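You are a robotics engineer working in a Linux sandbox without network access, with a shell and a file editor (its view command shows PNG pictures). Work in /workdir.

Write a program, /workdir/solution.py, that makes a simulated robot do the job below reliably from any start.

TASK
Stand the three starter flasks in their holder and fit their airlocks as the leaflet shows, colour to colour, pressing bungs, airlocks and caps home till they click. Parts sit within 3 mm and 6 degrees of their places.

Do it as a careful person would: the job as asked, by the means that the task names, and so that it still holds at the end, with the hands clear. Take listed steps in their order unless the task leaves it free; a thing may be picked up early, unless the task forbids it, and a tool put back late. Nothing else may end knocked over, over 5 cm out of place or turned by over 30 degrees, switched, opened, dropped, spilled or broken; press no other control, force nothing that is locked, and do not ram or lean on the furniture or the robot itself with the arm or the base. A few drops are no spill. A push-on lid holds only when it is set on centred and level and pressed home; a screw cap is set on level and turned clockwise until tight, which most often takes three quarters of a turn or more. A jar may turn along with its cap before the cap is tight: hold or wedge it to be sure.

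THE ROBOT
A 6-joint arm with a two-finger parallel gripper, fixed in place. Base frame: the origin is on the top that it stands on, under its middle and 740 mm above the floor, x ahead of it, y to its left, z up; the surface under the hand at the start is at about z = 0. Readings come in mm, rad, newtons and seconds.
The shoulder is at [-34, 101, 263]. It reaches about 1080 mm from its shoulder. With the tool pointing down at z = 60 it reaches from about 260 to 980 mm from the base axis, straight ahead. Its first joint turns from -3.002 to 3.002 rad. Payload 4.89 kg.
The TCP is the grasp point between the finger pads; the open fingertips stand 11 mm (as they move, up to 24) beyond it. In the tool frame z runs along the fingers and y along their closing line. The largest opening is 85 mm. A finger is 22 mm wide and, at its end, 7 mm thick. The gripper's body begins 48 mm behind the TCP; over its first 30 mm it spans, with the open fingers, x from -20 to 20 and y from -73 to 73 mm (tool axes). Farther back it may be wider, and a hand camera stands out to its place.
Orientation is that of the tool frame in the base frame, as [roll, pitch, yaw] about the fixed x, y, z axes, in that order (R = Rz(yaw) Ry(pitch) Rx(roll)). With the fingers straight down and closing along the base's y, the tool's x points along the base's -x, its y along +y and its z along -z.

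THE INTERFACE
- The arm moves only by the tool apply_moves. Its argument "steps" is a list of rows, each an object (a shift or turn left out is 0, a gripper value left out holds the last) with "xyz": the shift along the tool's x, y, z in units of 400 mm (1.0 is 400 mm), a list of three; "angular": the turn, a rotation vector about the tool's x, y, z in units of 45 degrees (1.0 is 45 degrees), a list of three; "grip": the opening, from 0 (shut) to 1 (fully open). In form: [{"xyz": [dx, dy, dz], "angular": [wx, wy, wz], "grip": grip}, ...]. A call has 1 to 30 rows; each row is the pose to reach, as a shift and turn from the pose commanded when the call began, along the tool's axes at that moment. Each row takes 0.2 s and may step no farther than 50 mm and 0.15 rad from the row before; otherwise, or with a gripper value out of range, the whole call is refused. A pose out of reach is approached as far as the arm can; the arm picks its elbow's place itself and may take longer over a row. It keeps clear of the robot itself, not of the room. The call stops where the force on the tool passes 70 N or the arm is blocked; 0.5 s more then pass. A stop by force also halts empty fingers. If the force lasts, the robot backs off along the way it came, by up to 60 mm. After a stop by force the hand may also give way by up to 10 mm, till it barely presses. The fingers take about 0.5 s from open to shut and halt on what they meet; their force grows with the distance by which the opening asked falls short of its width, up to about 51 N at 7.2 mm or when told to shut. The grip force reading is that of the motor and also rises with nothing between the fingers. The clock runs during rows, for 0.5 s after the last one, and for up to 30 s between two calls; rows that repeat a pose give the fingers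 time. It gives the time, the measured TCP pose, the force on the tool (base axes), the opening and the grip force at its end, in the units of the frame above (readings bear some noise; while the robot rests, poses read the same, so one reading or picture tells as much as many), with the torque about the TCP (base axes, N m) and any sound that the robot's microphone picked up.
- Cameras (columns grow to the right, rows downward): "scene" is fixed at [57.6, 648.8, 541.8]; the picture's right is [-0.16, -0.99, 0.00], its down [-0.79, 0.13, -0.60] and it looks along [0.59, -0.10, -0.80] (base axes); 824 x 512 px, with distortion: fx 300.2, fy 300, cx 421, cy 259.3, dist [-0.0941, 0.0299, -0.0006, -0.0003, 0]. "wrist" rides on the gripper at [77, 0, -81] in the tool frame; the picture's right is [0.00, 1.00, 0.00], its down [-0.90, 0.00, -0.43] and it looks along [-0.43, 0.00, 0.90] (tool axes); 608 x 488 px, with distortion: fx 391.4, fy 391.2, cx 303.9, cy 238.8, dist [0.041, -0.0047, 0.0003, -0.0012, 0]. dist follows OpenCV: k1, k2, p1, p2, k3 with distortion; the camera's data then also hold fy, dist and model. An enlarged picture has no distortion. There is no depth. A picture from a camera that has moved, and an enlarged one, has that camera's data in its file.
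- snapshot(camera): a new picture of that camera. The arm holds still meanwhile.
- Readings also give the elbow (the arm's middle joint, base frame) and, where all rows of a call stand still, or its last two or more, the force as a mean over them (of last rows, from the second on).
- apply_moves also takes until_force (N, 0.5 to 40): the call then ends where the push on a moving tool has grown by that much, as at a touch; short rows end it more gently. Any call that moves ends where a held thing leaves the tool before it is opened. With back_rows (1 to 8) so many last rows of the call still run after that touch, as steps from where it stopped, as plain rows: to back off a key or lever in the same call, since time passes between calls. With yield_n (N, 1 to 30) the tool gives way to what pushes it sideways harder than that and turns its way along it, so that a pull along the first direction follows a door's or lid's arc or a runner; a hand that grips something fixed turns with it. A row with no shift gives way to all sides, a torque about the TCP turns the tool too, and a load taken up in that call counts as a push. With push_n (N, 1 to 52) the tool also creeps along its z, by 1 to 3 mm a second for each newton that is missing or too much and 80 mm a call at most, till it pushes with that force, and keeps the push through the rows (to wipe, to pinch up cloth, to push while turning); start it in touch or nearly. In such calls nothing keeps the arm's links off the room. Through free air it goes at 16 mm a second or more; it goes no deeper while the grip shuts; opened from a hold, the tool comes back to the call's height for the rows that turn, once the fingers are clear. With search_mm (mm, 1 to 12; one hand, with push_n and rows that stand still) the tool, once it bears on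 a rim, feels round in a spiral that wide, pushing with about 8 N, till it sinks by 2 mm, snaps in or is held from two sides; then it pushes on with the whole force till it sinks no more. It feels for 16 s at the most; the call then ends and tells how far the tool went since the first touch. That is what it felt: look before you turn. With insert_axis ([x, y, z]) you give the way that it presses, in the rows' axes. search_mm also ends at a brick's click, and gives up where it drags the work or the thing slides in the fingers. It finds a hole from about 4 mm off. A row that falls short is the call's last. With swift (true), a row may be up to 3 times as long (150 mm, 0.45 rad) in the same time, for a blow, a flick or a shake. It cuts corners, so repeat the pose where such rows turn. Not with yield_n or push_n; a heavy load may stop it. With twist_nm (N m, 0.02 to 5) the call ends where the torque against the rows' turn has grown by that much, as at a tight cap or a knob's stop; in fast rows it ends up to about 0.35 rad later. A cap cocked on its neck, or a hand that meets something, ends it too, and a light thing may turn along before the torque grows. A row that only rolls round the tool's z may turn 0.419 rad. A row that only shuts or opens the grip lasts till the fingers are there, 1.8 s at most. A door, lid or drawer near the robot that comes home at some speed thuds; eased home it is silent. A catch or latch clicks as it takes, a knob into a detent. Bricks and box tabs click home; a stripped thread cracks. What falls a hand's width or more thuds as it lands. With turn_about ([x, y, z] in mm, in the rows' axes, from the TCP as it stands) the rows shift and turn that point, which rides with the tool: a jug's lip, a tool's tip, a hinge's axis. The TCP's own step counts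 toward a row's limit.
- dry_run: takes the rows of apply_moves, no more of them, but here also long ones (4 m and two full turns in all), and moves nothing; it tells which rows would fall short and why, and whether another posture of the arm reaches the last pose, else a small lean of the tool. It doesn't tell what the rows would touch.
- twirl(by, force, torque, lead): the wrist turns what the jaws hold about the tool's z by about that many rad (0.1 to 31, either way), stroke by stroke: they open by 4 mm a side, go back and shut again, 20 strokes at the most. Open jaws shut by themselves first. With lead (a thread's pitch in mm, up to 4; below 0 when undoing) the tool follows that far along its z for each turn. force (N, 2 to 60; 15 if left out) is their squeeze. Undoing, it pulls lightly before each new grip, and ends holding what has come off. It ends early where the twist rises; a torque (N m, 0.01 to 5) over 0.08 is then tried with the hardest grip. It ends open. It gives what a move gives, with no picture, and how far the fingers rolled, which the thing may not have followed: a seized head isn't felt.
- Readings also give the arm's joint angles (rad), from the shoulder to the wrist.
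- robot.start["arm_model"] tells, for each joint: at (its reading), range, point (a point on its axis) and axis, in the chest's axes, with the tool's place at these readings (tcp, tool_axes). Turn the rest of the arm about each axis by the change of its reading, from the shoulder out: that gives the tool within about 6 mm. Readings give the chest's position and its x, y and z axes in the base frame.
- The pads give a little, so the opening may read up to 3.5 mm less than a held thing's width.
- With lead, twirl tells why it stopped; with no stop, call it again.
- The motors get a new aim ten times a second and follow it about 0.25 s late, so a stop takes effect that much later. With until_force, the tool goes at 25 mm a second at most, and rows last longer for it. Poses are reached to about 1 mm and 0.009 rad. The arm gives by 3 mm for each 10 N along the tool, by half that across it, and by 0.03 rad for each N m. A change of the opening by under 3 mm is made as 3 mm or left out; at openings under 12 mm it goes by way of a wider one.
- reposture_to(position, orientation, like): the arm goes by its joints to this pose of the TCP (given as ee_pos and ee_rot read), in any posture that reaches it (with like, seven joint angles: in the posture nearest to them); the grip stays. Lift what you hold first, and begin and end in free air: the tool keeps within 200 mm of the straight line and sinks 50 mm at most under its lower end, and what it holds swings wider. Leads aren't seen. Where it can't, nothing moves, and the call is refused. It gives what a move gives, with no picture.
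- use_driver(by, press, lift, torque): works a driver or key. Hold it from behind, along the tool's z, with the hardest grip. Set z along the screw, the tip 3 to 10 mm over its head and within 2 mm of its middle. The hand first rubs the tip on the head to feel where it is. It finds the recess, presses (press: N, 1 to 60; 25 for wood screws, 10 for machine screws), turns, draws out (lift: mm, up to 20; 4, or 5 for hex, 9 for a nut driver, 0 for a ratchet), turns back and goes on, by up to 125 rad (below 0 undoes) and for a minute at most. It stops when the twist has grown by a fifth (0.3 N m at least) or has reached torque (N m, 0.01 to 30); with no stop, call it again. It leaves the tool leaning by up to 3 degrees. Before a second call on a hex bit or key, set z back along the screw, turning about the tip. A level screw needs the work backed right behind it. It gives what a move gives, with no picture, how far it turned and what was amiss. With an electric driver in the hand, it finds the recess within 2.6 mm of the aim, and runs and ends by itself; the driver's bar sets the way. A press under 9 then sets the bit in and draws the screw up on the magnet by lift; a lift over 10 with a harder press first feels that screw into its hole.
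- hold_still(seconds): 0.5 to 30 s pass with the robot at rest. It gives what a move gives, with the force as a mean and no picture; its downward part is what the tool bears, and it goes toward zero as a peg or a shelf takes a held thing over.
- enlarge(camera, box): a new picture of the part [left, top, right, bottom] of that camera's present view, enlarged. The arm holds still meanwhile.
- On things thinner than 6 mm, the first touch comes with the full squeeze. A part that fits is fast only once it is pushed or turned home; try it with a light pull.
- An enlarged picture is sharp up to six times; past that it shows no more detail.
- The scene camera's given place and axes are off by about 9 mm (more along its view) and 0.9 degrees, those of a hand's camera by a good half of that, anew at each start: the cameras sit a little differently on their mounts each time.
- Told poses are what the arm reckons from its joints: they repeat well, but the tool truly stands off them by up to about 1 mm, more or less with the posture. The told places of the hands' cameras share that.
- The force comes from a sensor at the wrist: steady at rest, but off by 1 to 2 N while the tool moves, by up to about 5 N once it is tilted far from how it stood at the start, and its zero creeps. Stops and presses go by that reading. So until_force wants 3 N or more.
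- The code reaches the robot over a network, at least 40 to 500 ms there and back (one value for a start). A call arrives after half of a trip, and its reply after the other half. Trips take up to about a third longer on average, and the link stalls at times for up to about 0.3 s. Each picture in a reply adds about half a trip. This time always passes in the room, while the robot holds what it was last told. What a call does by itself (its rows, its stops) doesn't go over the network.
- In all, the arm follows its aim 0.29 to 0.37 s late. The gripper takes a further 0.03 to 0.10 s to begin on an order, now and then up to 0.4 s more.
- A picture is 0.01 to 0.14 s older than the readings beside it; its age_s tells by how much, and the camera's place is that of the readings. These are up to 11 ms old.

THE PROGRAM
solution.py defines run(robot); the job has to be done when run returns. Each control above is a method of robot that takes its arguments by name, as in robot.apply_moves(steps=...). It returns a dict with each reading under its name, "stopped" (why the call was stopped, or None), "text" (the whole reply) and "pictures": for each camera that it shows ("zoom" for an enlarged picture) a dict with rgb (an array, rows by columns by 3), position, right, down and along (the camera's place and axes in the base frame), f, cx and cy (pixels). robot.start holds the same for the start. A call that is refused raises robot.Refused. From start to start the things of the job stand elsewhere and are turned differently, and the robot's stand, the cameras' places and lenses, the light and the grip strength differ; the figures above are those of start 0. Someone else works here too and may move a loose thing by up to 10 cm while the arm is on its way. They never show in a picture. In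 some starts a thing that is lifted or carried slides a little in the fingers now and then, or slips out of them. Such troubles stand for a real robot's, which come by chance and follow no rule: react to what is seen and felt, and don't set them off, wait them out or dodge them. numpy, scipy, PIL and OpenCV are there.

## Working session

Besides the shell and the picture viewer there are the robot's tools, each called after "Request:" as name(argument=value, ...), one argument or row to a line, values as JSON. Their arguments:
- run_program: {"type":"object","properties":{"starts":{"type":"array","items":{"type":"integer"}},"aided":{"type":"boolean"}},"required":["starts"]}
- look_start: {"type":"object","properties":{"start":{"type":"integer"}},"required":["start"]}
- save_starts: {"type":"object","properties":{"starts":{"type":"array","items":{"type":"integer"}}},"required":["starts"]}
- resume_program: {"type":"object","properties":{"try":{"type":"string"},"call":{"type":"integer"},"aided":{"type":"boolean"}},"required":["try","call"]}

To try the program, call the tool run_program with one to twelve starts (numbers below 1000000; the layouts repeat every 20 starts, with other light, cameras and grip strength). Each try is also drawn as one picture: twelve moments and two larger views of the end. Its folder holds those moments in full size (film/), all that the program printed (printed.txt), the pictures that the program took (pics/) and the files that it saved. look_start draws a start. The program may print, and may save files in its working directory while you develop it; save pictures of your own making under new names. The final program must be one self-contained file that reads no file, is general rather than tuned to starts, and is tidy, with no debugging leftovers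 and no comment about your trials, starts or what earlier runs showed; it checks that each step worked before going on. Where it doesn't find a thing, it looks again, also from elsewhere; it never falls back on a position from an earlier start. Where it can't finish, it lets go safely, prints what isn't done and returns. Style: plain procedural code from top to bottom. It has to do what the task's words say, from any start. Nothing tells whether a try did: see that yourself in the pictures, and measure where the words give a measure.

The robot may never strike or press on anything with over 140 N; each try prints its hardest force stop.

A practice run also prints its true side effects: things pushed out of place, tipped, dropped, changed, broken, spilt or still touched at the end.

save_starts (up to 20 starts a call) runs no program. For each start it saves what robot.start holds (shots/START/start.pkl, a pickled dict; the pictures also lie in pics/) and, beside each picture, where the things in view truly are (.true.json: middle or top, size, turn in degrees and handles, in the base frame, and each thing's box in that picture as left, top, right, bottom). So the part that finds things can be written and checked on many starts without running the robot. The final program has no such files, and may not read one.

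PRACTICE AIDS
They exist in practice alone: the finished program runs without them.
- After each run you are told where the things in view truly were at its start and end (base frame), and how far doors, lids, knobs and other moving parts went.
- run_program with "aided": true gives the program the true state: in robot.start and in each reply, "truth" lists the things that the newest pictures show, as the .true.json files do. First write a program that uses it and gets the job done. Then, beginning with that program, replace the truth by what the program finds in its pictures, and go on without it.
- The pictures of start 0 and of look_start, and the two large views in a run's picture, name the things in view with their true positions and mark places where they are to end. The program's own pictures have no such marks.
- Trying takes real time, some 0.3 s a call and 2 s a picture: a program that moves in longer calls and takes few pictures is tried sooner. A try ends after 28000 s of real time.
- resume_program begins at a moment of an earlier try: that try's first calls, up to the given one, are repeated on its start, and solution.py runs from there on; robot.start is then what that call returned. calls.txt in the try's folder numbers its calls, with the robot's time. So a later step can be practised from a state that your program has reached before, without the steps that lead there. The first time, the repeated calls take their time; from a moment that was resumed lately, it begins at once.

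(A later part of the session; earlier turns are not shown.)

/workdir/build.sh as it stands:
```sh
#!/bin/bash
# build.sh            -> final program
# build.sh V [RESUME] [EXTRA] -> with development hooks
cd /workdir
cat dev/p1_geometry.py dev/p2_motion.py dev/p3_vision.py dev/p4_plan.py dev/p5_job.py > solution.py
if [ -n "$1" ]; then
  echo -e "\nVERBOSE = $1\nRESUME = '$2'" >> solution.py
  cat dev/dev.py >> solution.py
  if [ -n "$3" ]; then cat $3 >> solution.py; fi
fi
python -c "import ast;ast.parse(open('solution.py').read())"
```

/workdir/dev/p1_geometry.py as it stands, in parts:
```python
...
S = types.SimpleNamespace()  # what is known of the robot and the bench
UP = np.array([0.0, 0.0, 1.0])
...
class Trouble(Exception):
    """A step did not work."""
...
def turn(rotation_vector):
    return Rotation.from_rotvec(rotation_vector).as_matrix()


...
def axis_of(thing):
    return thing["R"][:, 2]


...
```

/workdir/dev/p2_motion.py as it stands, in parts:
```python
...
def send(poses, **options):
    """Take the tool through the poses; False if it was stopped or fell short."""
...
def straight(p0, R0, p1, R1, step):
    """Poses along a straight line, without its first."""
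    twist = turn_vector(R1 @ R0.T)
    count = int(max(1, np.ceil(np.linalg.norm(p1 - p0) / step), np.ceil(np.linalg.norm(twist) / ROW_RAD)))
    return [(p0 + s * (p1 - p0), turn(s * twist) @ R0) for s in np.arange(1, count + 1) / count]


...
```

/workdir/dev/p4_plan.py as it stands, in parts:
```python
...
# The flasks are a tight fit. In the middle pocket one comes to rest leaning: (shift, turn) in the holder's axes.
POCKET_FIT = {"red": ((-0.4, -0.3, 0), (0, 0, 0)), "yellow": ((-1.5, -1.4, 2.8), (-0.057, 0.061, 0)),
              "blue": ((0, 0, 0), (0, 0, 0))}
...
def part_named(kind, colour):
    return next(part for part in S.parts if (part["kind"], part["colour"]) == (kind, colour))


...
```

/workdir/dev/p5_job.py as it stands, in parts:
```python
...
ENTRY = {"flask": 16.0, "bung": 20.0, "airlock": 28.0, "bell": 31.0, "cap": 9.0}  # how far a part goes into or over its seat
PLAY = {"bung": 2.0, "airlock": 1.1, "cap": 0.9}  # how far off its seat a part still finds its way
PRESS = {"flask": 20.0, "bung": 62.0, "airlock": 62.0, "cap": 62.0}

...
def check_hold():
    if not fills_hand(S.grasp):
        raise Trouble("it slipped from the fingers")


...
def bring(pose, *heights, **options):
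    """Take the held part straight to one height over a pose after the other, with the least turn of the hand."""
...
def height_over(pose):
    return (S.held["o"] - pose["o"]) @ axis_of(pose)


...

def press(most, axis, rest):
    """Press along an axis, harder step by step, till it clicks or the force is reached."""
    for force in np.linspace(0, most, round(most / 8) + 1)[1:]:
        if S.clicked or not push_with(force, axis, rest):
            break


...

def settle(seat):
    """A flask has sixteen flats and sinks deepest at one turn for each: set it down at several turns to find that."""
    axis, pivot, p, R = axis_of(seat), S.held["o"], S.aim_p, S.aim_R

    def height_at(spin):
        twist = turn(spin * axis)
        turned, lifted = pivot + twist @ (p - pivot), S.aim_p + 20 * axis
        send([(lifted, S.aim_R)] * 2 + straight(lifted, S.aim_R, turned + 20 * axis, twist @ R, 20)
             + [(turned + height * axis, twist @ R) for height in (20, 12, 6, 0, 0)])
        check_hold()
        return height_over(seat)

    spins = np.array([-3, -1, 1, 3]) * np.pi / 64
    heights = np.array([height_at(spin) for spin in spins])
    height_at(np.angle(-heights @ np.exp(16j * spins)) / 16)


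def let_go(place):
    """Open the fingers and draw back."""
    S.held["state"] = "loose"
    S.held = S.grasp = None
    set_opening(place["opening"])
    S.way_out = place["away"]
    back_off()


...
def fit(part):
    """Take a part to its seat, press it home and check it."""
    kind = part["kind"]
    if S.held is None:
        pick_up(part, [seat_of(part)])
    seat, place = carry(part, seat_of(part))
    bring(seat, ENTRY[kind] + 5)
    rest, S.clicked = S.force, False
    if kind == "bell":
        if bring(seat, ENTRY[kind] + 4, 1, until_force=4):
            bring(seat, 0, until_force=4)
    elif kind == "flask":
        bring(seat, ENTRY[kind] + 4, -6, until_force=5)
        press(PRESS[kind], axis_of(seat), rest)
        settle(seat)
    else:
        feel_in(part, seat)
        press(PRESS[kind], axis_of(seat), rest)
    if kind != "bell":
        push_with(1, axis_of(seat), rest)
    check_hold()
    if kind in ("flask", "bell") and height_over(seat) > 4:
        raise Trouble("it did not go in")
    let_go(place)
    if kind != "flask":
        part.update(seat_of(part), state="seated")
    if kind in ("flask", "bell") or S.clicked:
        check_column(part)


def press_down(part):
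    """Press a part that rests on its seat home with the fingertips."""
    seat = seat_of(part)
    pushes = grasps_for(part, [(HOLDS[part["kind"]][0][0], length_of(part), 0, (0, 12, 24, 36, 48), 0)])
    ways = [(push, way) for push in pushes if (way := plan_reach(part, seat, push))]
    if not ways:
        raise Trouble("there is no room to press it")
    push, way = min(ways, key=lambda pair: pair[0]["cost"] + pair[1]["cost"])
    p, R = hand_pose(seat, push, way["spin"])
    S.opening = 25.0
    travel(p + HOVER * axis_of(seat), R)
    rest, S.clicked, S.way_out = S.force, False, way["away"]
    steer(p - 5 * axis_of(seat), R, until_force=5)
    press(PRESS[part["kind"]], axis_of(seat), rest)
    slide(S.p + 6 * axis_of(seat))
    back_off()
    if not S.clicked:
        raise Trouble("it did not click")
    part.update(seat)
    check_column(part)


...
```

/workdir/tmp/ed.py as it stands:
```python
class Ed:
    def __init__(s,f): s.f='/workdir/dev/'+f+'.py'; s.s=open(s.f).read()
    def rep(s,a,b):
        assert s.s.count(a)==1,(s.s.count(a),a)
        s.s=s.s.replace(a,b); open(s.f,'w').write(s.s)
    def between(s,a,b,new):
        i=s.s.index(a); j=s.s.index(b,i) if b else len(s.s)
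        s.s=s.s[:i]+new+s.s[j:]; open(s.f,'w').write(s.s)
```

```bash
cd /workdir; python - <<'E'
exec(open('tmp/ed.py').read())
e=Ed('p5_job')
e.between('def settle(seat):','def let_go(','''def settle(seat):
    """A flask has sixteen flats and sinks deepest at one turn for each: set it down at several turns to find that.

    Where it has to lean, its foot is swung to the pocket's wall on the low side as it goes down."""
    axis, pivot, p, R = axis_of(seat), S.held["o"], S.aim_p, S.aim_R
    swing = turn(0.35 * np.cross(axis, UP))

    def height_at(spin):
        twist = turn(spin * axis)
        turned, lifted = pivot + twist @ (p - pivot), S.aim_p + (p - S.aim_p) @ axis * axis
        send([(lifted, S.aim_R)] * 2 + straight(lifted, S.aim_R, turned, twist @ R, 20)
             + [(turned - depth * axis, twist @ R) for depth in (0, 7, 12)]
             + [(turned - depth * axis, swing @ twist @ R) for depth in (13, 15, 18, 21, 21)])
        check_hold()
        return height_over(seat)

    spins = np.array([-3, -1, 1, 3]) * np.pi / 64
    heights = np.array([height_at(spin) for spin in spins])
    if height_at(np.angle(-heights @ np.exp(16j * spins)) / 16) > heights.min() + 0.5:
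        height_at(spins[heights.argmin()])


''')
e.rep('''        bring(seat, ENTRY[kind] + 4, -6, until_force=5)
        press(PRESS[kind], axis_of(seat), rest)
        settle(seat)
''','''        if not bring(seat, ENTRY[kind] + 4, ENTRY[kind] - 5, until_force=8):
            raise Trouble("it did not go in")
        bring(seat, ENTRY[kind])
        settle(seat)
''')
e.rep('''PRESS = {"flask": 20.0, "bung": 62.0, "airlock": 62.0, "cap": 62.0}''','''PRESS = 62.0  # the hardest push for a click''')
e.rep('''def press(most, axis, rest):
    """Press along an axis, harder step by step, till it clicks or the force is reached."""
    for force in np.linspace(0, most, round(most / 8) + 1)[1:]:''','''def press(axis, rest):
    """Press along an axis, harder step by step, till it clicks."""
    for force in np.linspace(0, PRESS, 9)[1:]:''')
e.rep('''        press(PRESS[kind], axis_of(seat), rest)''','''        press(axis_of(seat), rest)''')
e.rep('''    press(PRESS[part["kind"]], axis_of(seat), rest)''','''    press(axis_of(seat), rest)''')
e=Ed('p4_plan')
e.rep('((-1.5, -1.4, 2.8), (-0.057, 0.061, 0))','((-1.8, -1.7, 2.8), (-0.058, 0.061, 0))')
E
cat > tmp/x_yellow.py <<'E'

_np = next_part
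def next_part():
    p = _np()
    return p if p is not None and p['kind'] == 'flask' and part_named('flask', 'yellow')['state'] != 'fitted' else None
E
./build.sh 0 "" tmp/x_yellow.py
```

```text
(no output)
```

Request:
run_program(
  starts=[44,46,53,58,41,55,47,49],
  aided=true,
)

```text
start 44: the program ran to its end; ended at 166 s after 76 calls; force stops 0; side effects: none; picture: runs/060_start44/film.png
truly, at the start (base frame, mm): red taped flask middle [1006.0, -309.0, 70.0], turned -111.0 degrees; white airlock bell middle [372.0, -313.0, 21.0], turned -36.0 degrees; yellow taped flask middle [838.0, -378.0, 70.0], turned -21.0 degrees; white airlock bell middle [405.0, -500.0, 21.0], turned 10.0 degrees; blue taped flask middle [1009.0, -155.0, 70.0], turned -78.0 degrees; white airlock bell middle [573.0, -280.0, 21.0], turned -109.0 degrees; red bung middle [526.0, -82.0, 16.0], turned 104.0 degrees; red banded airlock middle [471.0, -206.0, 17.0], turned 95.0 degrees; red dust cap middle [479.0, -286.0, 6.0], turned 59.0 degrees; yellow bung middle [733.0, -380.0, 16.0], turned -132.0 degrees; yellow banded airlock middle [659.0, -248.0, 25.0], turned -127.0 degrees; yellow dust cap middle [635.0, -88.0, 6.0], turned 29.0 degrees; blue bung middle [724.0, -70.0, 16.0], turned -85.0 degrees; blue banded airlock middle [448.0, -367.0, 17.0], turned -107.0 degrees; blue dust cap middle [391.0, -573.0, 6.0], turned 86.0 degrees; grain hopper middle [215.0, -322.0, 50.0], turned -90.0 degrees
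truly, at the end (base frame, mm): red taped flask middle [868.0, -257.0, 76.0], turned -61.0 degrees; white airlock bell middle [372.0, -313.0, 21.0], turned -36.0 degrees; yellow taped flask middle [757.0, -259.0, 79.0], turned -40.0 degrees; white airlock bell middle [405.0, -500.0, 21.0], turned 10.0 degrees; blue taped flask middle [1009.0, -155.0, 70.0], turned -78.0 degrees; white airlock bell middle [573.0, -280.0, 21.0], turned -109.0 degrees; red bung middle [526.0, -82.0, 16.0], turned 104.0 degrees; red banded airlock middle [471.0, -206.0, 17.0], turned 95.0 degrees; red dust cap middle [479.0, -286.0, 6.0], turned 59.0 degrees; yellow bung middle [733.0, -380.0, 16.0], turned -132.0 degrees; yellow banded airlock middle [680.0, 25.0, 17.0], turned -87.0 degrees; yellow dust cap middle [635.0, -88.0, 6.0], turned 29.0 degrees; blue bung middle [724.0, -70.0, 16.0], turned -85.0 degrees; blue banded airlock middle [448.0, -367.0, 17.0], turned -107.0 degrees; blue dust cap middle [391.0, -573.0, 6.0], turned 86.0 degrees
END red tilt 0 [6.0, 146.0] centre in holder [ 0.   0.2 76. ] est [ 0.2 -0.2 76.4]
END yellow tilt 5 [5.0, 153.0] centre in holder [ 3.   2.2 79. ] est [ 2.7  1.5 77.7]
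END blue tilt 0 [0.0, 140.0] centre in holder [-357.  -101.7   70. ] est [-357.2 -101.9   70. ]
cpu 39
Not done: blue flask, red bung, yellow bung, blue bung, red airlock, yellow airlock, blue airlock, red bell, yellow bell, blue bell, red cap, yellow cap, blue cap

start 46: the program ran to its end; ended at 156 s after 76 calls; force stops 0; side effects: none; picture: runs/060_start46/film.png
truly, at the start (base frame, mm): red taped flask middle [331.0, 206.0, 70.0], turned 11.0 degrees; white airlock bell middle [-23.0, 423.0, 21.0], turned -48.0 degrees; yellow taped flask middle [23.0, 334.0, 70.0], turned 62.0 degrees; white airlock bell middle [190.0, 873.0, 21.0], turned 149.0 degrees; blue taped flask middle [285.0, 358.0, 70.0], turned -100.0 degrees; white airlock bell middle [34.0, 720.0, 21.0], turned 130.0 degrees; red bung middle [202.0, 798.0, 16.0], turned -149.0 degrees; red banded airlock middle [123.0, 655.0, 26.0], turned -53.0 degrees; red dust cap middle [292.0, 503.0, 6.0], turned -152.0 degrees; yellow bung middle [326.0, 654.0, 16.0], turned 158.0 degrees; yellow banded airlock middle [28.0, 650.0, 17.0], turned 78.0 degrees; yellow dust cap middle [6.0, 558.0, 6.0], turned 113.0 degrees; blue bung middle [88.0, 796.0, 16.0], turned 156.0 degrees; blue banded airlock middle [-50.0, 657.0, 17.0], turned -154.0 degrees; blue dust cap middle [-100.0, 870.0, 6.0], turned 167.0 degrees; wing nut middle [397.0, -100.0, 37.0], turned 90.0 degrees
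truly, at the end (base frame, mm): red taped flask middle [331.0, 206.0, 70.0], turned 11.0 degrees; white airlock bell middle [-23.0, 423.0, 21.0], turned -48.0 degrees; yellow taped flask middle [140.0, 544.0, 79.0], turned 105.0 degrees; white airlock bell middle [190.0, 873.0, 21.0], turned 149.0 degrees; blue taped flask middle [142.0, 648.0, 76.0], turned -58.0 degrees; white airlock bell middle [34.0, 720.0, 21.0], turned 130.0 degrees; red bung middle [202.0, 798.0, 16.0], turned -149.0 degrees; red banded airlock middle [427.0, 425.0, 17.0], turned 134.0 degrees; red dust cap middle [292.0, 503.0, 6.0], turned -152.0 degrees; yellow bung middle [326.0, 654.0, 16.0], turned 158.0 degrees; yellow banded airlock middle [28.0, 650.0, 17.0], turned 78.0 degrees; yellow dust cap middle [6.0, 558.0, 6.0], turned 113.0 degrees; blue bung middle [88.0, 796.0, 16.0], turned 156.0 degrees; blue banded airlock middle [-50.0, 657.0, 17.0], turned -154.0 degrees; blue dust cap middle [-100.0, 870.0, 6.0], turned 167.0 degrees
END red tilt 0 [0.0, 140.0] centre in holder [-226.1 -188.7   70. ] est [-226.2 -190.2   70. ]
END yellow tilt 5 [4.0, 153.0] centre in holder [ 3.9  2.4 79. ] est [ 3.1  2.4 78.4]
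END blue tilt 0 [6.0, 146.0] centre in holder [-0.1  0.4 76. ] est [-0.7  0.4 76.6]
cpu 44
Not done: red flask, red bung, yellow bung, blue bung, red airlock, yellow airlock, blue airlock, red bell, yellow bell, blue bell, red cap, yellow cap, blue cap

start 53: the program ran to its end; ended at 127 s after 62 calls; force stops 0; side effects: none; picture: runs/060_start53/film.png
truly, at the start (base frame, mm): red taped flask middle [454.0, -373.0, 70.0], turned 126.0 degrees; white airlock bell middle [853.0, -164.0, 21.0], turned 16.0 degrees; yellow taped flask middle [347.0, -58.0, 70.0], turned 53.0 degrees; white airlock bell middle [583.0, -59.0, 21.0], turned -167.0 degrees; blue taped flask middle [249.0, -245.0, 70.0], turned -23.0 degrees; white airlock bell middle [861.0, -274.0, 21.0], turned 100.0 degrees; red bung middle [680.0, -389.0, 16.0], turned 139.0 degrees; red banded airlock middle [658.0, -45.0, 17.0], turned -41.0 degrees; red dust cap middle [663.0, -299.0, 6.0], turned -72.0 degrees; yellow bung middle [824.0, -409.0, 16.0], turned 103.0 degrees; yellow banded airlock middle [691.0, -133.0, 17.0], turned 74.0 degrees; yellow dust cap middle [779.0, -340.0, 6.0], turned 35.0 degrees; blue bung middle [728.0, -211.0, 16.0], turned -170.0 degrees; blue banded airlock middle [806.0, -90.0, 17.0], turned 172.0 degrees; blue dust cap middle [841.0, 59.0, 6.0], turned -59.0 degrees; airlock leaflet middle [487.0, 129.0, 133.0], turned -4.0 degrees
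truly, at the end (base frame, mm): red taped flask middle [454.0, -373.0, 70.0], turned 126.0 degrees; white airlock bell middle [853.0, -164.0, 21.0], turned 16.0 degrees; yellow taped flask middle [494.0, -191.0, 78.0], turned 13.0 degrees; white airlock bell middle [583.0, -59.0, 21.0], turned -167.0 degrees; blue taped flask middle [598.0, -193.0, 76.0], turned -35.0 degrees; white airlock bell middle [861.0, -274.0, 21.0], turned 100.0 degrees; red bung middle [680.0, -389.0, 16.0], turned 139.0 degrees; red banded airlock middle [658.0, -45.0, 17.0], turned -41.0 degrees; red dust cap middle [663.0, -299.0, 6.0], turned -72.0 degrees; yellow bung middle [824.0, -409.0, 16.0], turned 103.0 degrees; yellow banded airlock middle [691.0, -133.0, 17.0], turned 74.0 degrees; yellow dust cap middle [779.0, -340.0, 6.0], turned 35.0 degrees; blue bung middle [728.0, -211.0, 16.0], turned -170.0 degrees; blue banded airlock middle [806.0, -90.0, 17.0], turned 172.0 degrees; blue dust cap middle [841.0, 59.0, 6.0], turned -59.0 degrees
END red tilt 0 [0.0, 140.0] centre in holder [  72.6 -179.7   70. ] est [  72.4 -180.4   70. ]
END yellow tilt 5 [4.0, 153.0] centre in holder [ 4.5  2.3 78. ] est [ 4.3  2.1 77.2]
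END blue tilt 0 [6.0, 146.0] centre in holder [ 0.5  0.4 76. ] est [ 0.1 -0.4 76.3]
cpu 33
Not done: red flask, red bung, yellow bung, blue bung, red airlock, yellow airlock, blue airlock, red bell, yellow bell, blue bell, red cap, yellow cap, blue cap

start 58: the program ran to its end; ended at 144 s after 64 calls; force stops 0; side effects: none; picture: runs/060_start58/film.png
truly, at the start (base frame, mm): red taped flask middle [298.0, 501.0, 70.0], turned -26.0 degrees; white airlock bell middle [148.0, 751.0, 21.0], turned -94.0 degrees; yellow taped flask middle [-9.0, 361.0, 70.0], turned 6.0 degrees; white airlock bell middle [184.0, 855.0, 21.0], turned -180.0 degrees; blue taped flask middle [134.0, 172.0, 70.0], turned 64.0 degrees; white airlock bell middle [-24.0, 537.0, 21.0], turned -44.0 degrees; red bung middle [46.0, 877.0, 16.0], turned -12.0 degrees; red banded airlock middle [-164.0, 730.0, 17.0], turned 119.0 degrees; red dust cap middle [273.0, 667.0, 6.0], turned 1.0 degrees; yellow bung middle [200.0, 796.0, 16.0], turned -7.0 degrees; yellow banded airlock middle [-35.0, 832.0, 55.0], turned 95.0 degrees; yellow dust cap middle [-11.0, 606.0, 6.0], turned -39.0 degrees; blue bung middle [19.0, 474.0, 16.0], turned 95.0 degrees; blue banded airlock middle [363.0, 725.0, 17.0], turned 17.0 degrees; blue dust cap middle [276.0, 823.0, 6.0], turned -136.0 degrees; airlock stand middle [-7.0, 744.0, 18.0], turned 85.0 degrees
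truly, at the end (base frame, mm): red taped flask middle [298.0, 501.0, 70.0], turned -26.0 degrees; white airlock bell middle [148.0, 751.0, 21.0], turned -94.0 degrees; yellow taped flask middle [141.0, 493.0, 78.0], turned -9.0 degrees; white airlock bell middle [184.0, 855.0, 21.0], turned -180.0 degrees; blue taped flask middle [142.0, 598.0, 76.0], turned 144.0 degrees; white airlock bell middle [-24.0, 537.0, 21.0], turned -44.0 degrees; red bung middle [46.0, 877.0, 16.0], turned -12.0 degrees; red banded airlock middle [-164.0, 730.0, 17.0], turned 119.0 degrees; red dust cap middle [273.0, 667.0, 6.0], turned 1.0 degrees; yellow bung middle [200.0, 796.0, 16.0], turned -7.0 degrees; yellow banded airlock middle [-35.0, 832.0, 55.0], turned 95.0 degrees; yellow dust cap middle [-11.0, 606.0, 6.0], turned -39.0 degrees; blue bung middle [19.0, 474.0, 16.0], turned 95.0 degrees; blue banded airlock middle [363.0, 725.0, 17.0], turned 17.0 degrees; blue dust cap middle [276.0, 823.0, 6.0], turned -136.0 degrees
END red tilt 0 [0.0, 140.0] centre in holder [ 119.9 -154.4   70. ] est [ 119.3 -155.    70. ]
END yellow tilt 4 [4.0, 153.0] centre in holder [ 3.6  2.5 78. ] est [ 3.2  2.1 77.7]
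END blue tilt 0 [6.0, 146.0] centre in holder [ 0.6  1.7 76. ] est [-0.4  0.7 76.4]
cpu 32
Not done: red flask, red bung, yellow bung, blue bung, red airlock, yellow airlock, blue airlock, red bell, yellow bell, blue bell, red cap, yellow cap, blue cap

start 41: the program ran to its end; ended at 145 s after 63 calls; force stops 0; side effects: none; picture: runs/060_start41/film.png
truly, at the start (base frame, mm): red taped flask middle [1093.0, -148.0, 70.0], turned -129.0 degrees; white airlock bell middle [798.0, -151.0, 21.0], turned -102.0 degrees; yellow taped flask middle [945.0, -374.0, 70.0], turned -95.0 degrees; white airlock bell middle [573.0, -144.0, 21.0], turned -166.0 degrees; blue taped flask middle [771.0, -21.0, 70.0], turned 78.0 degrees; white airlock bell middle [709.0, -391.0, 21.0], turned 94.0 degrees; red bung middle [398.0, -164.0, 16.0], turned -30.0 degrees; red banded airlock middle [497.0, -213.0, 17.0], turned 162.0 degrees; red dust cap middle [397.0, -265.0, 6.0], turned 17.0 degrees; yellow bung middle [648.0, -366.0, 16.0], turned -7.0 degrees; yellow banded airlock middle [805.0, -349.0, 22.0], turned -48.0 degrees; yellow dust cap middle [654.0, -120.0, 6.0], turned 107.0 degrees; blue bung middle [547.0, -526.0, 16.0], turned -122.0 degrees; blue banded airlock middle [521.0, -318.0, 17.0], turned 95.0 degrees; blue dust cap middle [407.0, -347.0, 6.0], turned 23.0 degrees; grain hopper middle [215.0, -322.0, 50.0], turned -90.0 degrees
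truly, at the end (base frame, mm): red taped flask middle [868.0, -257.0, 76.0], turned -94.0 degrees; white airlock bell middle [798.0, -151.0, 21.0], turned -102.0 degrees; yellow taped flask middle [756.0, -258.0, 79.0], turned 31.0 degrees; white airlock bell middle [573.0, -144.0, 21.0], turned -166.0 degrees; blue taped flask middle [771.0, -21.0, 70.0], turned 78.0 degrees; white airlock bell middle [709.0, -391.0, 21.0], turned 94.0 degrees; red bung middle [398.0, -164.0, 16.0], turned -30.0 degrees; red banded airlock middle [497.0, -213.0, 17.0], turned 162.0 degrees; red dust cap middle [397.0, -265.0, 6.0], turned 17.0 degrees; yellow bung middle [648.0, -366.0, 16.0], turned -7.0 degrees; yellow banded airlock middle [805.0, -349.0, 22.0], turned -48.0 degrees; yellow dust cap middle [654.0, -120.0, 6.0], turned 107.0 degrees; blue bung middle [547.0, -526.0, 16.0], turned -122.0 degrees; blue banded airlock middle [521.0, -318.0, 17.0], turned 95.0 degrees; blue dust cap middle [407.0, -347.0, 6.0], turned 23.0 degrees
END red tilt 0 [6.0, 146.0] centre in holder [-1.   0.5 76. ] est [ 0.2 -0.2 76.6]
END yellow tilt 5 [5.0, 152.0] centre in holder [ 3.   1.5 79. ] est [ 3.5  0.9 78.4]
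END blue tilt 0 [0.0, 140.0] centre in holder [-120.  -235.5   70. ] est [-118.4 -236.7   70. ]
cpu 35
Not done: blue flask, red bung, yellow bung, blue bung, red airlock, yellow airlock, blue airlock, red bell, yellow bell, blue bell, red cap, yellow cap, blue cap

start 55: the program ran to its end; ended at 173 s after 77 calls; force stops 0; side effects: none; picture: runs/060_start55/film.png
truly, at the start (base frame, mm): red taped flask middle [447.0, 385.0, 70.0], turned -64.0 degrees; white airlock bell middle [138.0, 962.0, 21.0], turned 99.0 degrees; yellow taped flask middle [118.0, 437.0, 70.0], turned 105.0 degrees; white airlock bell middle [333.0, 545.0, 21.0], turned -144.0 degrees; blue taped flask middle [267.0, 169.0, 70.0], turned 116.0 degrees; white airlock bell middle [105.0, 707.0, 21.0], turned -54.0 degrees; red bung middle [185.0, 845.0, 16.0], turned -90.0 degrees; red banded airlock middle [-33.0, 869.0, 17.0], turned -174.0 degrees; red dust cap middle [109.0, 623.0, 6.0], turned -146.0 degrees; yellow bung middle [318.0, 917.0, 16.0], turned 63.0 degrees; yellow banded airlock middle [231.0, 630.0, 25.0], turned 110.0 degrees; yellow dust cap middle [164.0, 778.0, 6.0], turned -161.0 degrees; blue bung middle [124.0, 539.0, 16.0], turned 143.0 degrees; blue banded airlock middle [352.0, 779.0, 17.0], turned 113.0 degrees; blue dust cap middle [446.0, 836.0, 6.0], turned -22.0 degrees; airlock leaflet middle [-76.0, 520.0, 133.0], turned 86.0 degrees
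truly, at the end (base frame, mm): red taped flask middle [447.0, 385.0, 70.0], turned -64.0 degrees; white airlock bell middle [138.0, 962.0, 21.0], turned 99.0 degrees; yellow taped flask middle [241.0, 543.0, 78.0], turned 104.0 degrees; white airlock bell middle [333.0, 545.0, 21.0], turned -144.0 degrees; blue taped flask middle [243.0, 648.0, 76.0], turned 77.0 degrees; white airlock bell middle [105.0, 707.0, 21.0], turned -54.0 degrees; red bung middle [185.0, 845.0, 16.0], turned -90.0 degrees; red banded airlock middle [-33.0, 869.0, 17.0], turned -174.0 degrees; red dust cap middle [109.0, 623.0, 6.0], turned -146.0 degrees; yellow bung middle [318.0, 917.0, 16.0], turned 63.0 degrees; yellow banded airlock middle [514.0, 237.0, 17.0], turned -65.0 degrees; yellow dust cap middle [164.0, 778.0, 6.0], turned -161.0 degrees; blue bung middle [124.0, 539.0, 16.0], turned 143.0 degrees; blue banded airlock middle [352.0, 779.0, 17.0], turned 113.0 degrees; blue dust cap middle [446.0, 836.0, 6.0], turned -22.0 degrees
END red tilt 0 [0.0, 140.0] centre in holder [ -47.5 -204.    70. ] est [ -46.9 -204.2   70. ]
END yellow tilt 4 [4.0, 153.0] centre in holder [ 2.3  2.2 78. ] est [ 2.6  1.7 77.9]
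END blue tilt 0 [6.0, 146.0] centre in holder [-0.7  0.3 76. ] est [-0.4 -0.2 76.1]
cpu 42
Not done: red flask, red bung, yellow bung, blue bung, red airlock, yellow airlock, blue airlock, red bell, yellow bell, blue bell, red cap, yellow cap, blue cap

start 47: the program ran to its end; ended at 131 s after 62 calls; force stops 0; side effects: none; picture: runs/060_start47/film.png
truly, at the start (base frame, mm): red taped flask middle [281.0, 426.0, 70.0], turned 117.0 degrees; white airlock bell middle [317.0, 689.0, 21.0], turned -64.0 degrees; yellow taped flask middle [107.0, 292.0, 70.0], turned 91.0 degrees; white airlock bell middle [211.0, 817.0, 21.0], turned -80.0 degrees; blue taped flask middle [-5.0, 458.0, 70.0], turned 36.0 degrees; white airlock bell middle [-199.0, 721.0, 21.0], turned 72.0 degrees; red bung middle [230.0, 573.0, 17.0], turned -34.0 degrees; red banded airlock middle [292.0, 773.0, 17.0], turned 173.0 degrees; red dust cap middle [-3.0, 696.0, 6.0], turned 165.0 degrees; yellow bung middle [25.0, 980.0, 16.0], turned -142.0 degrees; yellow banded airlock middle [-118.0, 904.0, 17.0], turned 152.0 degrees; yellow dust cap middle [109.0, 761.0, 6.0], turned -109.0 degrees; blue bung middle [95.0, 886.0, 16.0], turned 71.0 degrees; blue banded airlock middle [18.0, 599.0, 17.0], turned -93.0 degrees; blue dust cap middle [116.0, 964.0, 6.0], turned -55.0 degrees; airlock leaflet middle [-182.0, 436.0, 133.0], turned 90.0 degrees
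truly, at the end (base frame, mm): red taped flask middle [281.0, 426.0, 70.0], turned 117.0 degrees; white airlock bell middle [317.0, 689.0, 21.0], turned -64.0 degrees; yellow taped flask middle [141.0, 543.0, 79.0], turned 174.0 degrees; white airlock bell middle [211.0, 817.0, 21.0], turned -80.0 degrees; blue taped flask middle [143.0, 648.0, 76.0], turned 31.0 degrees; white airlock bell middle [-199.0, 721.0, 21.0], turned 72.0 degrees; red bung middle [230.0, 573.0, 17.0], turned -34.0 degrees; red banded airlock middle [292.0, 773.0, 17.0], turned 173.0 degrees; red dust cap middle [-3.0, 696.0, 6.0], turned 165.0 degrees; yellow bung middle [25.0, 980.0, 16.0], turned -142.0 degrees; yellow banded airlock middle [-118.0, 904.0, 17.0], turned 152.0 degrees; yellow dust cap middle [109.0, 761.0, 6.0], turned -109.0 degrees; blue bung middle [95.0, 886.0, 16.0], turned 71.0 degrees; blue banded airlock middle [18.0, 599.0, 17.0], turned -93.0 degrees; blue dust cap middle [116.0, 964.0, 6.0], turned -55.0 degrees
END red tilt 0 [0.0, 140.0] centre in holder [  -5.9 -136.9   70. ] est [  -5.8 -138.1   70. ]
END yellow tilt 5 [4.0, 153.0] centre in holder [ 3.1  3.1 79. ] est [ 3.5  3.2 78.5]
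END blue tilt 0 [6.0, 146.0] centre in holder [ 0.1  1.1 76. ] est [ 0.2  0.7 76.1]
cpu 33
Not done: red flask, red bung, yellow bung, blue bung, red airlock, yellow airlock, blue airlock, red bell, yellow bell, blue bell, red cap, yellow cap, blue cap

start 49: the program ran to its end; ended at 144 s after 64 calls; force stops 0; side effects: none; picture: runs/060_start49/film.png
truly, at the start (base frame, mm): red taped flask middle [904.0, -85.0, 70.0], turned -175.0 degrees; white airlock bell middle [525.0, -476.0, 21.0], turned -167.0 degrees; yellow taped flask middle [1037.0, -117.0, 70.0], turned 100.0 degrees; white airlock bell middle [748.0, -169.0, 21.0], turned -38.0 degrees; blue taped flask middle [1069.0, -354.0, 70.0], turned -149.0 degrees; white airlock bell middle [501.0, -253.0, 21.0], turned -67.0 degrees; red bung middle [653.0, -303.0, 16.0], turned 33.0 degrees; red banded airlock middle [484.0, -562.0, 17.0], turned -3.0 degrees; red dust cap middle [665.0, -598.0, 6.0], turned -126.0 degrees; yellow bung middle [699.0, -95.0, 16.0], turned 103.0 degrees; yellow banded airlock middle [717.0, -383.0, 17.0], turned -153.0 degrees; yellow dust cap middle [847.0, -357.0, 6.0], turned 3.0 degrees; blue bung middle [552.0, -53.0, 16.0], turned -100.0 degrees; blue banded airlock middle [924.0, -418.0, 17.0], turned 167.0 degrees; blue dust cap middle [555.0, -344.0, 6.0], turned 172.0 degrees
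truly, at the end (base frame, mm): red taped flask middle [968.0, -257.0, 76.0], turned -77.0 degrees; white airlock bell middle [525.0, -476.0, 21.0], turned -167.0 degrees; yellow taped flask middle [857.0, -259.0, 79.0], turned 16.0 degrees; white airlock bell middle [748.0, -169.0, 21.0], turned -38.0 degrees; blue taped flask middle [1069.0, -354.0, 70.0], turned -149.0 degrees; white airlock bell middle [501.0, -253.0, 21.0], turned -67.0 degrees; red bung middle [653.0, -303.0, 16.0], turned 33.0 degrees; red banded airlock middle [484.0, -562.0, 17.0], turned -3.0 degrees; red dust cap middle [665.0, -598.0, 6.0], turned -126.0 degrees; yellow bung middle [699.0, -95.0, 16.0], turned 103.0 degrees; yellow banded airlock middle [717.0, -383.0, 17.0], turned -153.0 degrees; yellow dust cap middle [847.0, -357.0, 6.0], turned 3.0 degrees; blue bung middle [552.0, -53.0, 16.0], turned -100.0 degrees; blue banded airlock middle [924.0, -418.0, 17.0], turned 167.0 degrees; blue dust cap middle [555.0, -344.0, 6.0], turned 172.0 degrees
END red tilt 0 [6.0, 146.0] centre in holder [ 0.6 -0.7 76. ] est [-1.  -1.  76.2]
END yellow tilt 5 [4.0, 154.0] centre in holder [ 3.6  1.5 79. ] est [ 1.9 -0.3 76.4]
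END blue tilt 0 [0.0, 140.0] centre in holder [-316.6   96.2   70. ] est [-316.9   96.8   70. ]
cpu 37
Not done: blue flask, red bung, yellow bung, blue bung, red airlock, yellow airlock, blue airlock, red bell, yellow bell, blue bell, red cap, yellow cap, blue cap
```

```bash
cd /workdir; for s in 44 41 49 47 46 53; do echo "== $s"; awk '/== fit yellow flask/{f=1} f{print} /done.*yellow flask/{if(f)exit}' runs/060_start$s/full.txt | sed -n '/load/,$p' | cut -c1-170 | grep -v 'w 53'; done
```

```text
== 44
  load 61: shift [ 0.2  0.2 -1.2] turn [-0.   0.2  0. ] [yellow flask est [ 754.3 -261.4  125.7] tilt 4.3 err [0.3 0.6 0.7] true tilt 5 z [50.0, 199.0]]
    62 t136.3 n2  p [ 752.3 -264.6  164.1] off [0.1 0.6 0.2] F [ 0.3 -0.2 -3.1] T [0.01, 0.09, 0.01] w 36.0 h [ 759.9 -256.7   29.8]  
    63 t137.8 n2 {'until_force': 8} p [ 753.5 -263.6  153.8] off [ 0.5  0.6 -0.1] F [ 0.3  0.  -2.8] T [-0.02, 0.06, 0.02] w 36.0 h [ 761.8 -255.5   19.5]  
    64 t139.0 n1  p [ 752.6 -264.5  159.2] off [0.3 0.1 0.1] F [ 0.5 -0.5 -3.5] T [0.05, 0.08, 0.02] w 36.0 h [ 760.9 -256.4   24.9]  
    65 t142.3 n12  p [ 754.1 -262.8  144.2] off [0.6 0.5 6. ] F [-1.8  1.4  9.5] T [0.35, 0.11, 0.03] w 36.0 h [ 760.2 -256.     9.7]  
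    66 t145.4 n11  p [ 753.9 -262.8  144.7] off [0.3 0.5 6.5] F [-1.7  1.4 10.9] T [0.58, 0.21, 0.02] w 36.0 h [ 759.6 -256.3   10.2]  
    67 t148.5 n11  p [ 753.8 -262.6  145.5] off [0.2 0.8 7.3] F [-3.2  2.3 10.5] T [0.44, 0.46, -0.4] w 36.0 h [ 758.3 -256.4   11. ]  
    68 t151.6 n11  p [ 754.  -262.4  146.5] off [0.4 1.  8.3] F [-5.   4.5 13. ] T [-0.05, -0.25, -0.09] w 35.6 h [ 759.4 -256.5   12. ]  
    69 t155.0 n12  p [ 753.2 -263.6  145.7] off [-0.4 -0.3  7.5] F [-5.3 -1.4 11.6] T [0.17, 0.03, 0.01] w 35.6 h [ 758.3 -257.9   11.1]  
    70 t158.1 n11  p [ 753.  -262.9  146.3] off [-0.5  0.4  8.1] F [-3.9  0.8 13.9] T [0.65, 0.49, 0.13] w 35.6 h [ 758.2 -257.    11.8]  
  settled 70 height 3.28
    71 t159.2 n1  p [ 753.  -262.8  146.2] off [0.4 0.4 1.6] F [-1.2 -0.2  2.4] T [0.14, -0.08, 0.12] w 35.6 h [ 758.2 -256.9   11.7]  
    72 t160.9 n1  p [ 752.9 -262.7  146.2] off [0.3 0.5 1.6] F [ 0.  -0.2  0.2] T [0.02, 0.01, 0.03] w 52.8  
    73 t162.9 n5  p [ 749.  -266.5  214.8] off [0.7 0.8 0.5] F [ 0.4 -0.7 -0.5] T [0.1, 0.07, 0.0] w 52.8  
  done NO CLICK [yellow flask est [ 757.  -258.5   77.7] tilt 2.9 err [ 0.   0.5 -1.3] true tilt 5 z [5.0, 153.0]]
== 41
  load 49: shift [ 1.1 -0.1 -1. ] turn [-0.   0.3 -0. ] [yellow flask est [ 753.1 -261.8  125.5] tilt 4.6 err [0.1 0.2 1.5] true tilt 4 z [51.0, 197.0]]
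    50 t119.6 n2  p [ 753.  -266.   165.8] off [ 0.2 -0.5 -0. ] F [ 0.6  0.7 -2.8] T [-0.13, 0.08, 0.09] w 36.0 h [ 759.5 -255.    29.9]  
    51 t121.0 n2 {'until_force': 8} p [ 753.9 -265.5  155.5] off [ 0.4 -0.3 -0.2] F [ 0.1  0.4 -2.7] T [-0.09, 0.03, 0.08] w 36.0 h [ 761.1 -255.4   19.6]  
    52 t122.0 n1  p [ 753.3 -266.3  160.9] off [ 0.2 -0.6 -0. ] F [ 0.7 -0.3 -3.2] T [0.02, 0.11, 0.06] w 36.0 h [ 758.5 -256.3   24.9]  
    53 t125.3 n12  p [ 755.3 -265.2  146.8] off [ 1.2 -0.4  6.9] F [-0.4  2.8 11.4] T [0.33, -0.25, 0.11] w 36.0 h [ 760.9 -256.1   10.8]  
    54 t128.3 n11  p [ 755.3 -265.3  146.3] off [ 1.  -0.7  6.3] F [-1.7  1.3 11.5] T [0.45, -0.16, 0.07] w 36.0 h [ 759.6 -255.6   10.2]  
    55 t131.3 n11  p [ 755.4 -265.   146.4] off [ 1.  -0.7  6.4] F [-0.9  1.5 12.8] T [0.55, -0.23, 0.07] w 36.0 h [ 760.2 -255.4   10.4]  
    56 t134.3 n11  p [ 756.  -263.9  147.1] off [1.5 0.1 7.1] F [-1.3  5.7 12.3] T [0.12, -0.2, 0.07] w 36.0 h [ 760.6 -255.7   11. ]  
    57 t137.6 n12  p [ 755.4 -265.2  146.3] off [ 1.1 -0.7  6.3] F [-0.8  2.2 12.8] T [0.44, -0.12, 0.1] w 36.0 h [ 759.4 -255.7   10.2]  
  settled 57 height 1.55
    58 t138.6 n1  p [ 755.2 -265.   146.3] off [ 0.8 -0.1  0.8] F [1.7 3.  0.7] T [0.42, -0.31, 0.04] w 36.0 h [ 759.4 -255.7   10.2]  
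  done NO CLICK [yellow flask est [ 755.8 -258.2   78.3] tilt 4.0 err [-0.2 -0.2 -0.7] true tilt 5 z [5.0, 152.0]]
== 49
  load 49: shift [-1.2 -0.1 -0.6] turn [ 0.3  0.1 -0.2] [yellow flask est [ 855.8 -261.9  124.8] tilt 4.7 err [1.8 1.1 0.8] true tilt 5 z [50.0, 198.0]]
    50 t117.0 n2  p [ 854.4 -260.6  166.8] off [ 0.4  0.3 -0.7] F [ 0.5  0.5 -3.3] T [-0.07, 0.09, -0.03] w 35.8 h [ 859.9 -257.7   29.7]  
    51 t118.3 n2 {'until_force': 8} p [ 856.4 -259.3  157.6] off [0.5 0.4 0. ] F [ 0.8  0.7 -3.2] T [-0.07, 0.14, -0.04] w 35.8 h [ 861.9 -256.4   20.5]  
    52 t119.3 n1  p [ 855.4 -260.3  161.4] off [-0.1 -0.3 -0.4] F [ 0.8  0.2 -4. ] T [-0.06, 0.16, -0.07] w 35.8 h [ 860.9 -257.4   24.3]  
    53 t122.5 n12  p [ 857.5 -259.3  146.8] off [-0.   0.   5.9] F [-5.2  1.4  8.7] T [0.34, 0.43, -0.03] w 35.5 h [ 858.9 -257.4    9.6]  
    54 t125.5 n11  p [ 856.7 -258.7  147.3] off [-0.3  0.3  6.4] F [-5.8  2.5 10.4] T [-0.15, 0.32, 0.21] w 35.5 h [ 858.4 -258.1   10.1]  
    55 t128.5 n11  p [ 856.3 -259.1  147.3] off [-0.2 -0.4  6.4] F [-4.4  0.3  9.4] T [0.04, 0.41, 0.03] w 35.5 h [ 858.9 -258.8   10.1]  
    56 t131.4 n11  p [ 855.7 -259.   147.1] off [-0.3 -0.6  6.3] F [-3.4 -1.   7.6] T [-0.15, 0.4, -0.05] w 35.5 h [ 859.1 -259.8    9.9]  
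    57 t134.8 n13  p [ 857.7 -258.7  150.2] off [0.1 0.7 9.3] F [-6.7  1.9 15.4] T [0.04, 0.23, 0.08] w 35.5 h [ 860.1 -257.9   13. ]  
    58 t137.8 n11  p [ 857.4 -258.6  149.6] off [-0.1  0.7  8.7] F [-5.9  3.4 14.8] T [0.12, 0.35, 0.02] w 35.5 h [ 859.6 -258.    12.4]  
  settled 58 height 3.86
    59 t138.8 n1  p [ 856.  -258.   147.1] off [-1.1 -0.3  0.2] F [-1.7 -1.5 -1.6] T [-0.23, 0.25, -0.03] w 35.5 h [ 857.9 -258.2    9.9]  
  done NO CLICK [yellow flask est [ 857.9 -258.2   76.4] tilt 0.7 err [ 0.9  0.8 -2.6] true tilt 5 z [4.0, 154.0]]
== 47
  load 48: shift [-0.4 -0.1 -0.9] turn [ 0.1  0.3 -0. ] [yellow flask est [137.9 544.8 125. ] tilt 4.8 err [-0.1 -0.2  1. ] true tilt 5 z [49.0, 199.0]]
    49 t105.6 n2  p [134.9 546.5 166.3] off [-0.5  0.2 -0.1] F [ 0.1  0.1 -2.9] T [-0.02, 0.04, 0.05] w 35.6 h [145.6 539.5  30.1]  
    50 t107.0 n2 {'until_force': 8} p [135.  545.4 155.9] off [-0.4  0.1 -0.3] F [ 0.  -0.1 -3.4] T [0.01, -0.01, 0.05] w 35.6 h [145.7 538.4  19.7]  
    51 t108.0 n1  p [135.3 545.4 161.1] off [ 0.2 -0.3 -0.2] F [ 0.8  0.3 -4.3] T [-0.03, 0.08, 0.02] w 35.6 h [144.4 539.6  24.7]  
    52 t111.2 n12  p [135.5 545.2 146.2] off [-0.5  0.6  5.9] F [-1.5 -2.3 13. ] T [-0.48, -0.27, -0.04] w 35.6 h [144.6 539.5   9.8]  
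    53 t114.2 n11  p [136.  544.4 146.4] off [-0.2 -0.1  6.1] F [-0.7 -3.  13.1] T [-0.64, -0.28, -0.06] w 35.6 h [144.8 539.1  10. ]  
    54 t117.2 n11  p [136.5 543.9 147.1] off [ 0.1 -0.4  6.7] F [-1.6 -5.5 13.5] T [-0.32, -0.29, 0.04] w 35.6 h [145.  539.1  10.6]  
    55 t120.2 n11  p [136.9 544.4 146.7] off [0.2 0.2 6.3] F [ 0.1 -2.4 12.5] T [-0.52, -0.39, 0.03] w 35.6 h [144.9 539.5  10.2]  
    56 t123.5 n12  p [135.9 544.9 146.4] off [-0.1  0.3  6.1] F [-0.2 -2.2 12.6] T [-0.52, -0.42, -0.05] w 35.6 h [144.8 539.8  10. ]  
  settled 56 height 1.32
    57 t124.5 n1  p [135.4 544.2 146.4] off [0.2 0.3 0.5] F [-0.6  2.2 -1.1] T [-0.31, -0.59, -0.02] w 35.6 h [144.5 539.7   9.9]  
  done NO CLICK [yellow flask est [140.3 543.1  78.5] tilt 4.4 err [-0.7  0.1 -0.5] true tilt 5 z [4.0, 153.0]]
== 46
  load 62: shift [-0.3 -0.1 -0.7] turn [ 0.1  0.1 -0. ] [yellow flask est [136.8 544.6 126.1] tilt 4.7 err [-1.2  0.6  0.1] true tilt 5 z [51.0, 200.0]]
    63 t132.9 n2  p [132.1 546.9 166.6] off [ 0.1 -0.5  1.2] F [ 0.4 -0.9 -1.1] T [0.1, 0.11, 0.04] w 35.5 h [143.3 539.   30. ]  
    64 t134.2 n2 {'until_force': 8} p [132.2 545.8 157.1] off [-0.2 -0.8  1.8] F [ 0.2 -0.6 -1.5] T [0.07, 0.09, -0.02] w 35.5 h [143.7 539.   20.4]  
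    65 t135.1 n1  p [132.5 546.2 161.1] off [ 0.1 -1.1  1.5] F [ 0.4 -0.4 -1.9] T [0.07, 0.08, -0.01] w 35.5 h [143.8 539.7  24.4]  
    66 t138.2 n12  p [133.8 546.  147. ] off [ 0.3 -0.6  8.4] F [ 0.2 -3.2 13.8] T [-0.64, -0.21, 0.0] w 35.5 h [143.3 539.5  10.2]  
    67 t141.1 n11  p [133.7 546.3 146.5] off [0.1 0.1 7.9] F [-1.4 -2.2 14.6] T [-0.45, -0.18, -0.2] w 35.5 h [142.7 540.    9.6]  
    68 t144.1 n11  p [133.4 545.5 146.7] off [-0.2 -0.4  8. ] F [-0.6 -3.7 14.4] T [-0.49, -0.35, -0.05] w 35.5 h [143.  539.9   9.8]  
    69 t147.0 n11  p [133.6 544.3 147.5] off [-0.1 -1.2  8.8] F [ 0.3 -3.8 15.6] T [-0.53, -0.21, -0.02] w 35.5 h [142.4 539.5  10.6]  
    70 t150.1 n12  p [133.5 545.8 146.5] off [-0.1 -0.3  7.9] F [-2.2 -1.7 14.9] T [-0.53, -0.18, -0.2] w 35.5 h [142.3 540.1   9.6]  
  settled 70 height 1.0
    71 t151.0 n1  p [132.6 545.1 146.4] off [ 0.4 -0.7  1.9] F [1.5 0.3 1.5] T [-0.13, -0.36, -0.1] w 35.5 h [142.1 540.2   9.5]  
  done NO CLICK [yellow flask est [138.6 543.8  78.4] tilt 4.2 err [-1.4 -0.2 -0.6] true tilt 5 z [4.0, 153.0]]
== 53
  load 48: shift [-0.1  0.1 -1.6] turn [ 0.1  0.2 -0.1] [yellow flask est [ 493.9 -188.9  125.9] tilt 5.1 err [-1.1 -0.9  0.9] true tilt 5 z [50.0, 199.0]]
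    49 t103.4 n2  p [ 495.8 -188.8  167.3] off [0.1 0.  0.4] F [ 0.6 -0.6 -1.5] T [0.03, 0.09, 0.07] w 34.8 h [ 489.8 -194.5   30. ]  
    50 t104.7 n2 {'until_force': 8} p [ 493.8 -188.9  156.9] off [-0.9  0.5  0.2] F [ 0.4 -0.2 -1. ] T [-0.06, 0.07, 0.04] w 34.8 h [ 487.3 -193.3   19.6]  
    51 t105.5 n1  p [ 495.5 -189.8  161.8] off [-0.4 -0.3 -0. ] F [ 0.4 -0.3 -1.7] T [0.01, 0.06, 0.03] w 34.8 h [ 489.2 -194.3   24.5]  
    52 t108.7 n12  p [ 493.8 -191.8  148.3] off [-0.3 -1.3  7.4] F [-1.3  0.2 20.5] T [0.24, 0.62, 0.26] w 34.8 h [ 490.7 -194.8   10.8]  
    53 t111.6 n11  p [ 494.3 -191.2  148.1] off [-0.1 -0.5  7.2] F [-1.8  2.3 17.7] T [-0.15, 0.06, 0.0] w 34.8 h [ 490.9 -194.    10.6]  
    54 t114.5 n11  p [ 495.3 -191.6  147.2] off [ 0.5 -0.8  6.3] F [-0.8  1.3 17. ] T [-0.02, 0.61, 0.4] w 34.8 h [ 491.2 -193.3    9.7]  
    55 t117.4 n11  p [ 495.4 -191.4  147.4] off [ 0.3 -0.4  6.5] F [ 0.9  3.3 16.3] T [0.26, 0.06, 0.05] w 34.8 h [ 491.8 -192.7    9.9]  
    56 t120.3 n11  p [ 495.4 -191.2  147.4] off [ 0.5 -0.3  6.5] F [ 0.9  3.9 18.9] T [0.3, 0.31, 0.02] w 34.8 h [ 491.4 -192.1    9.9]  
  settled 56 height 1.52
    57 t121.2 n1  p [ 494.5 -190.5  147.6] off [0.3 0.7 0.1] F [ 1.8  0.7 -0.6] T [0.21, -0.13, 0.02] w 34.8 h [ 491.4 -192.    10.1]  
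  done NO CLICK [yellow flask est [ 493.  -192.3   77.2] tilt 2.0 err [-1.  -1.3 -0.8] true tilt 5 z [4.0, 153.0]]
```

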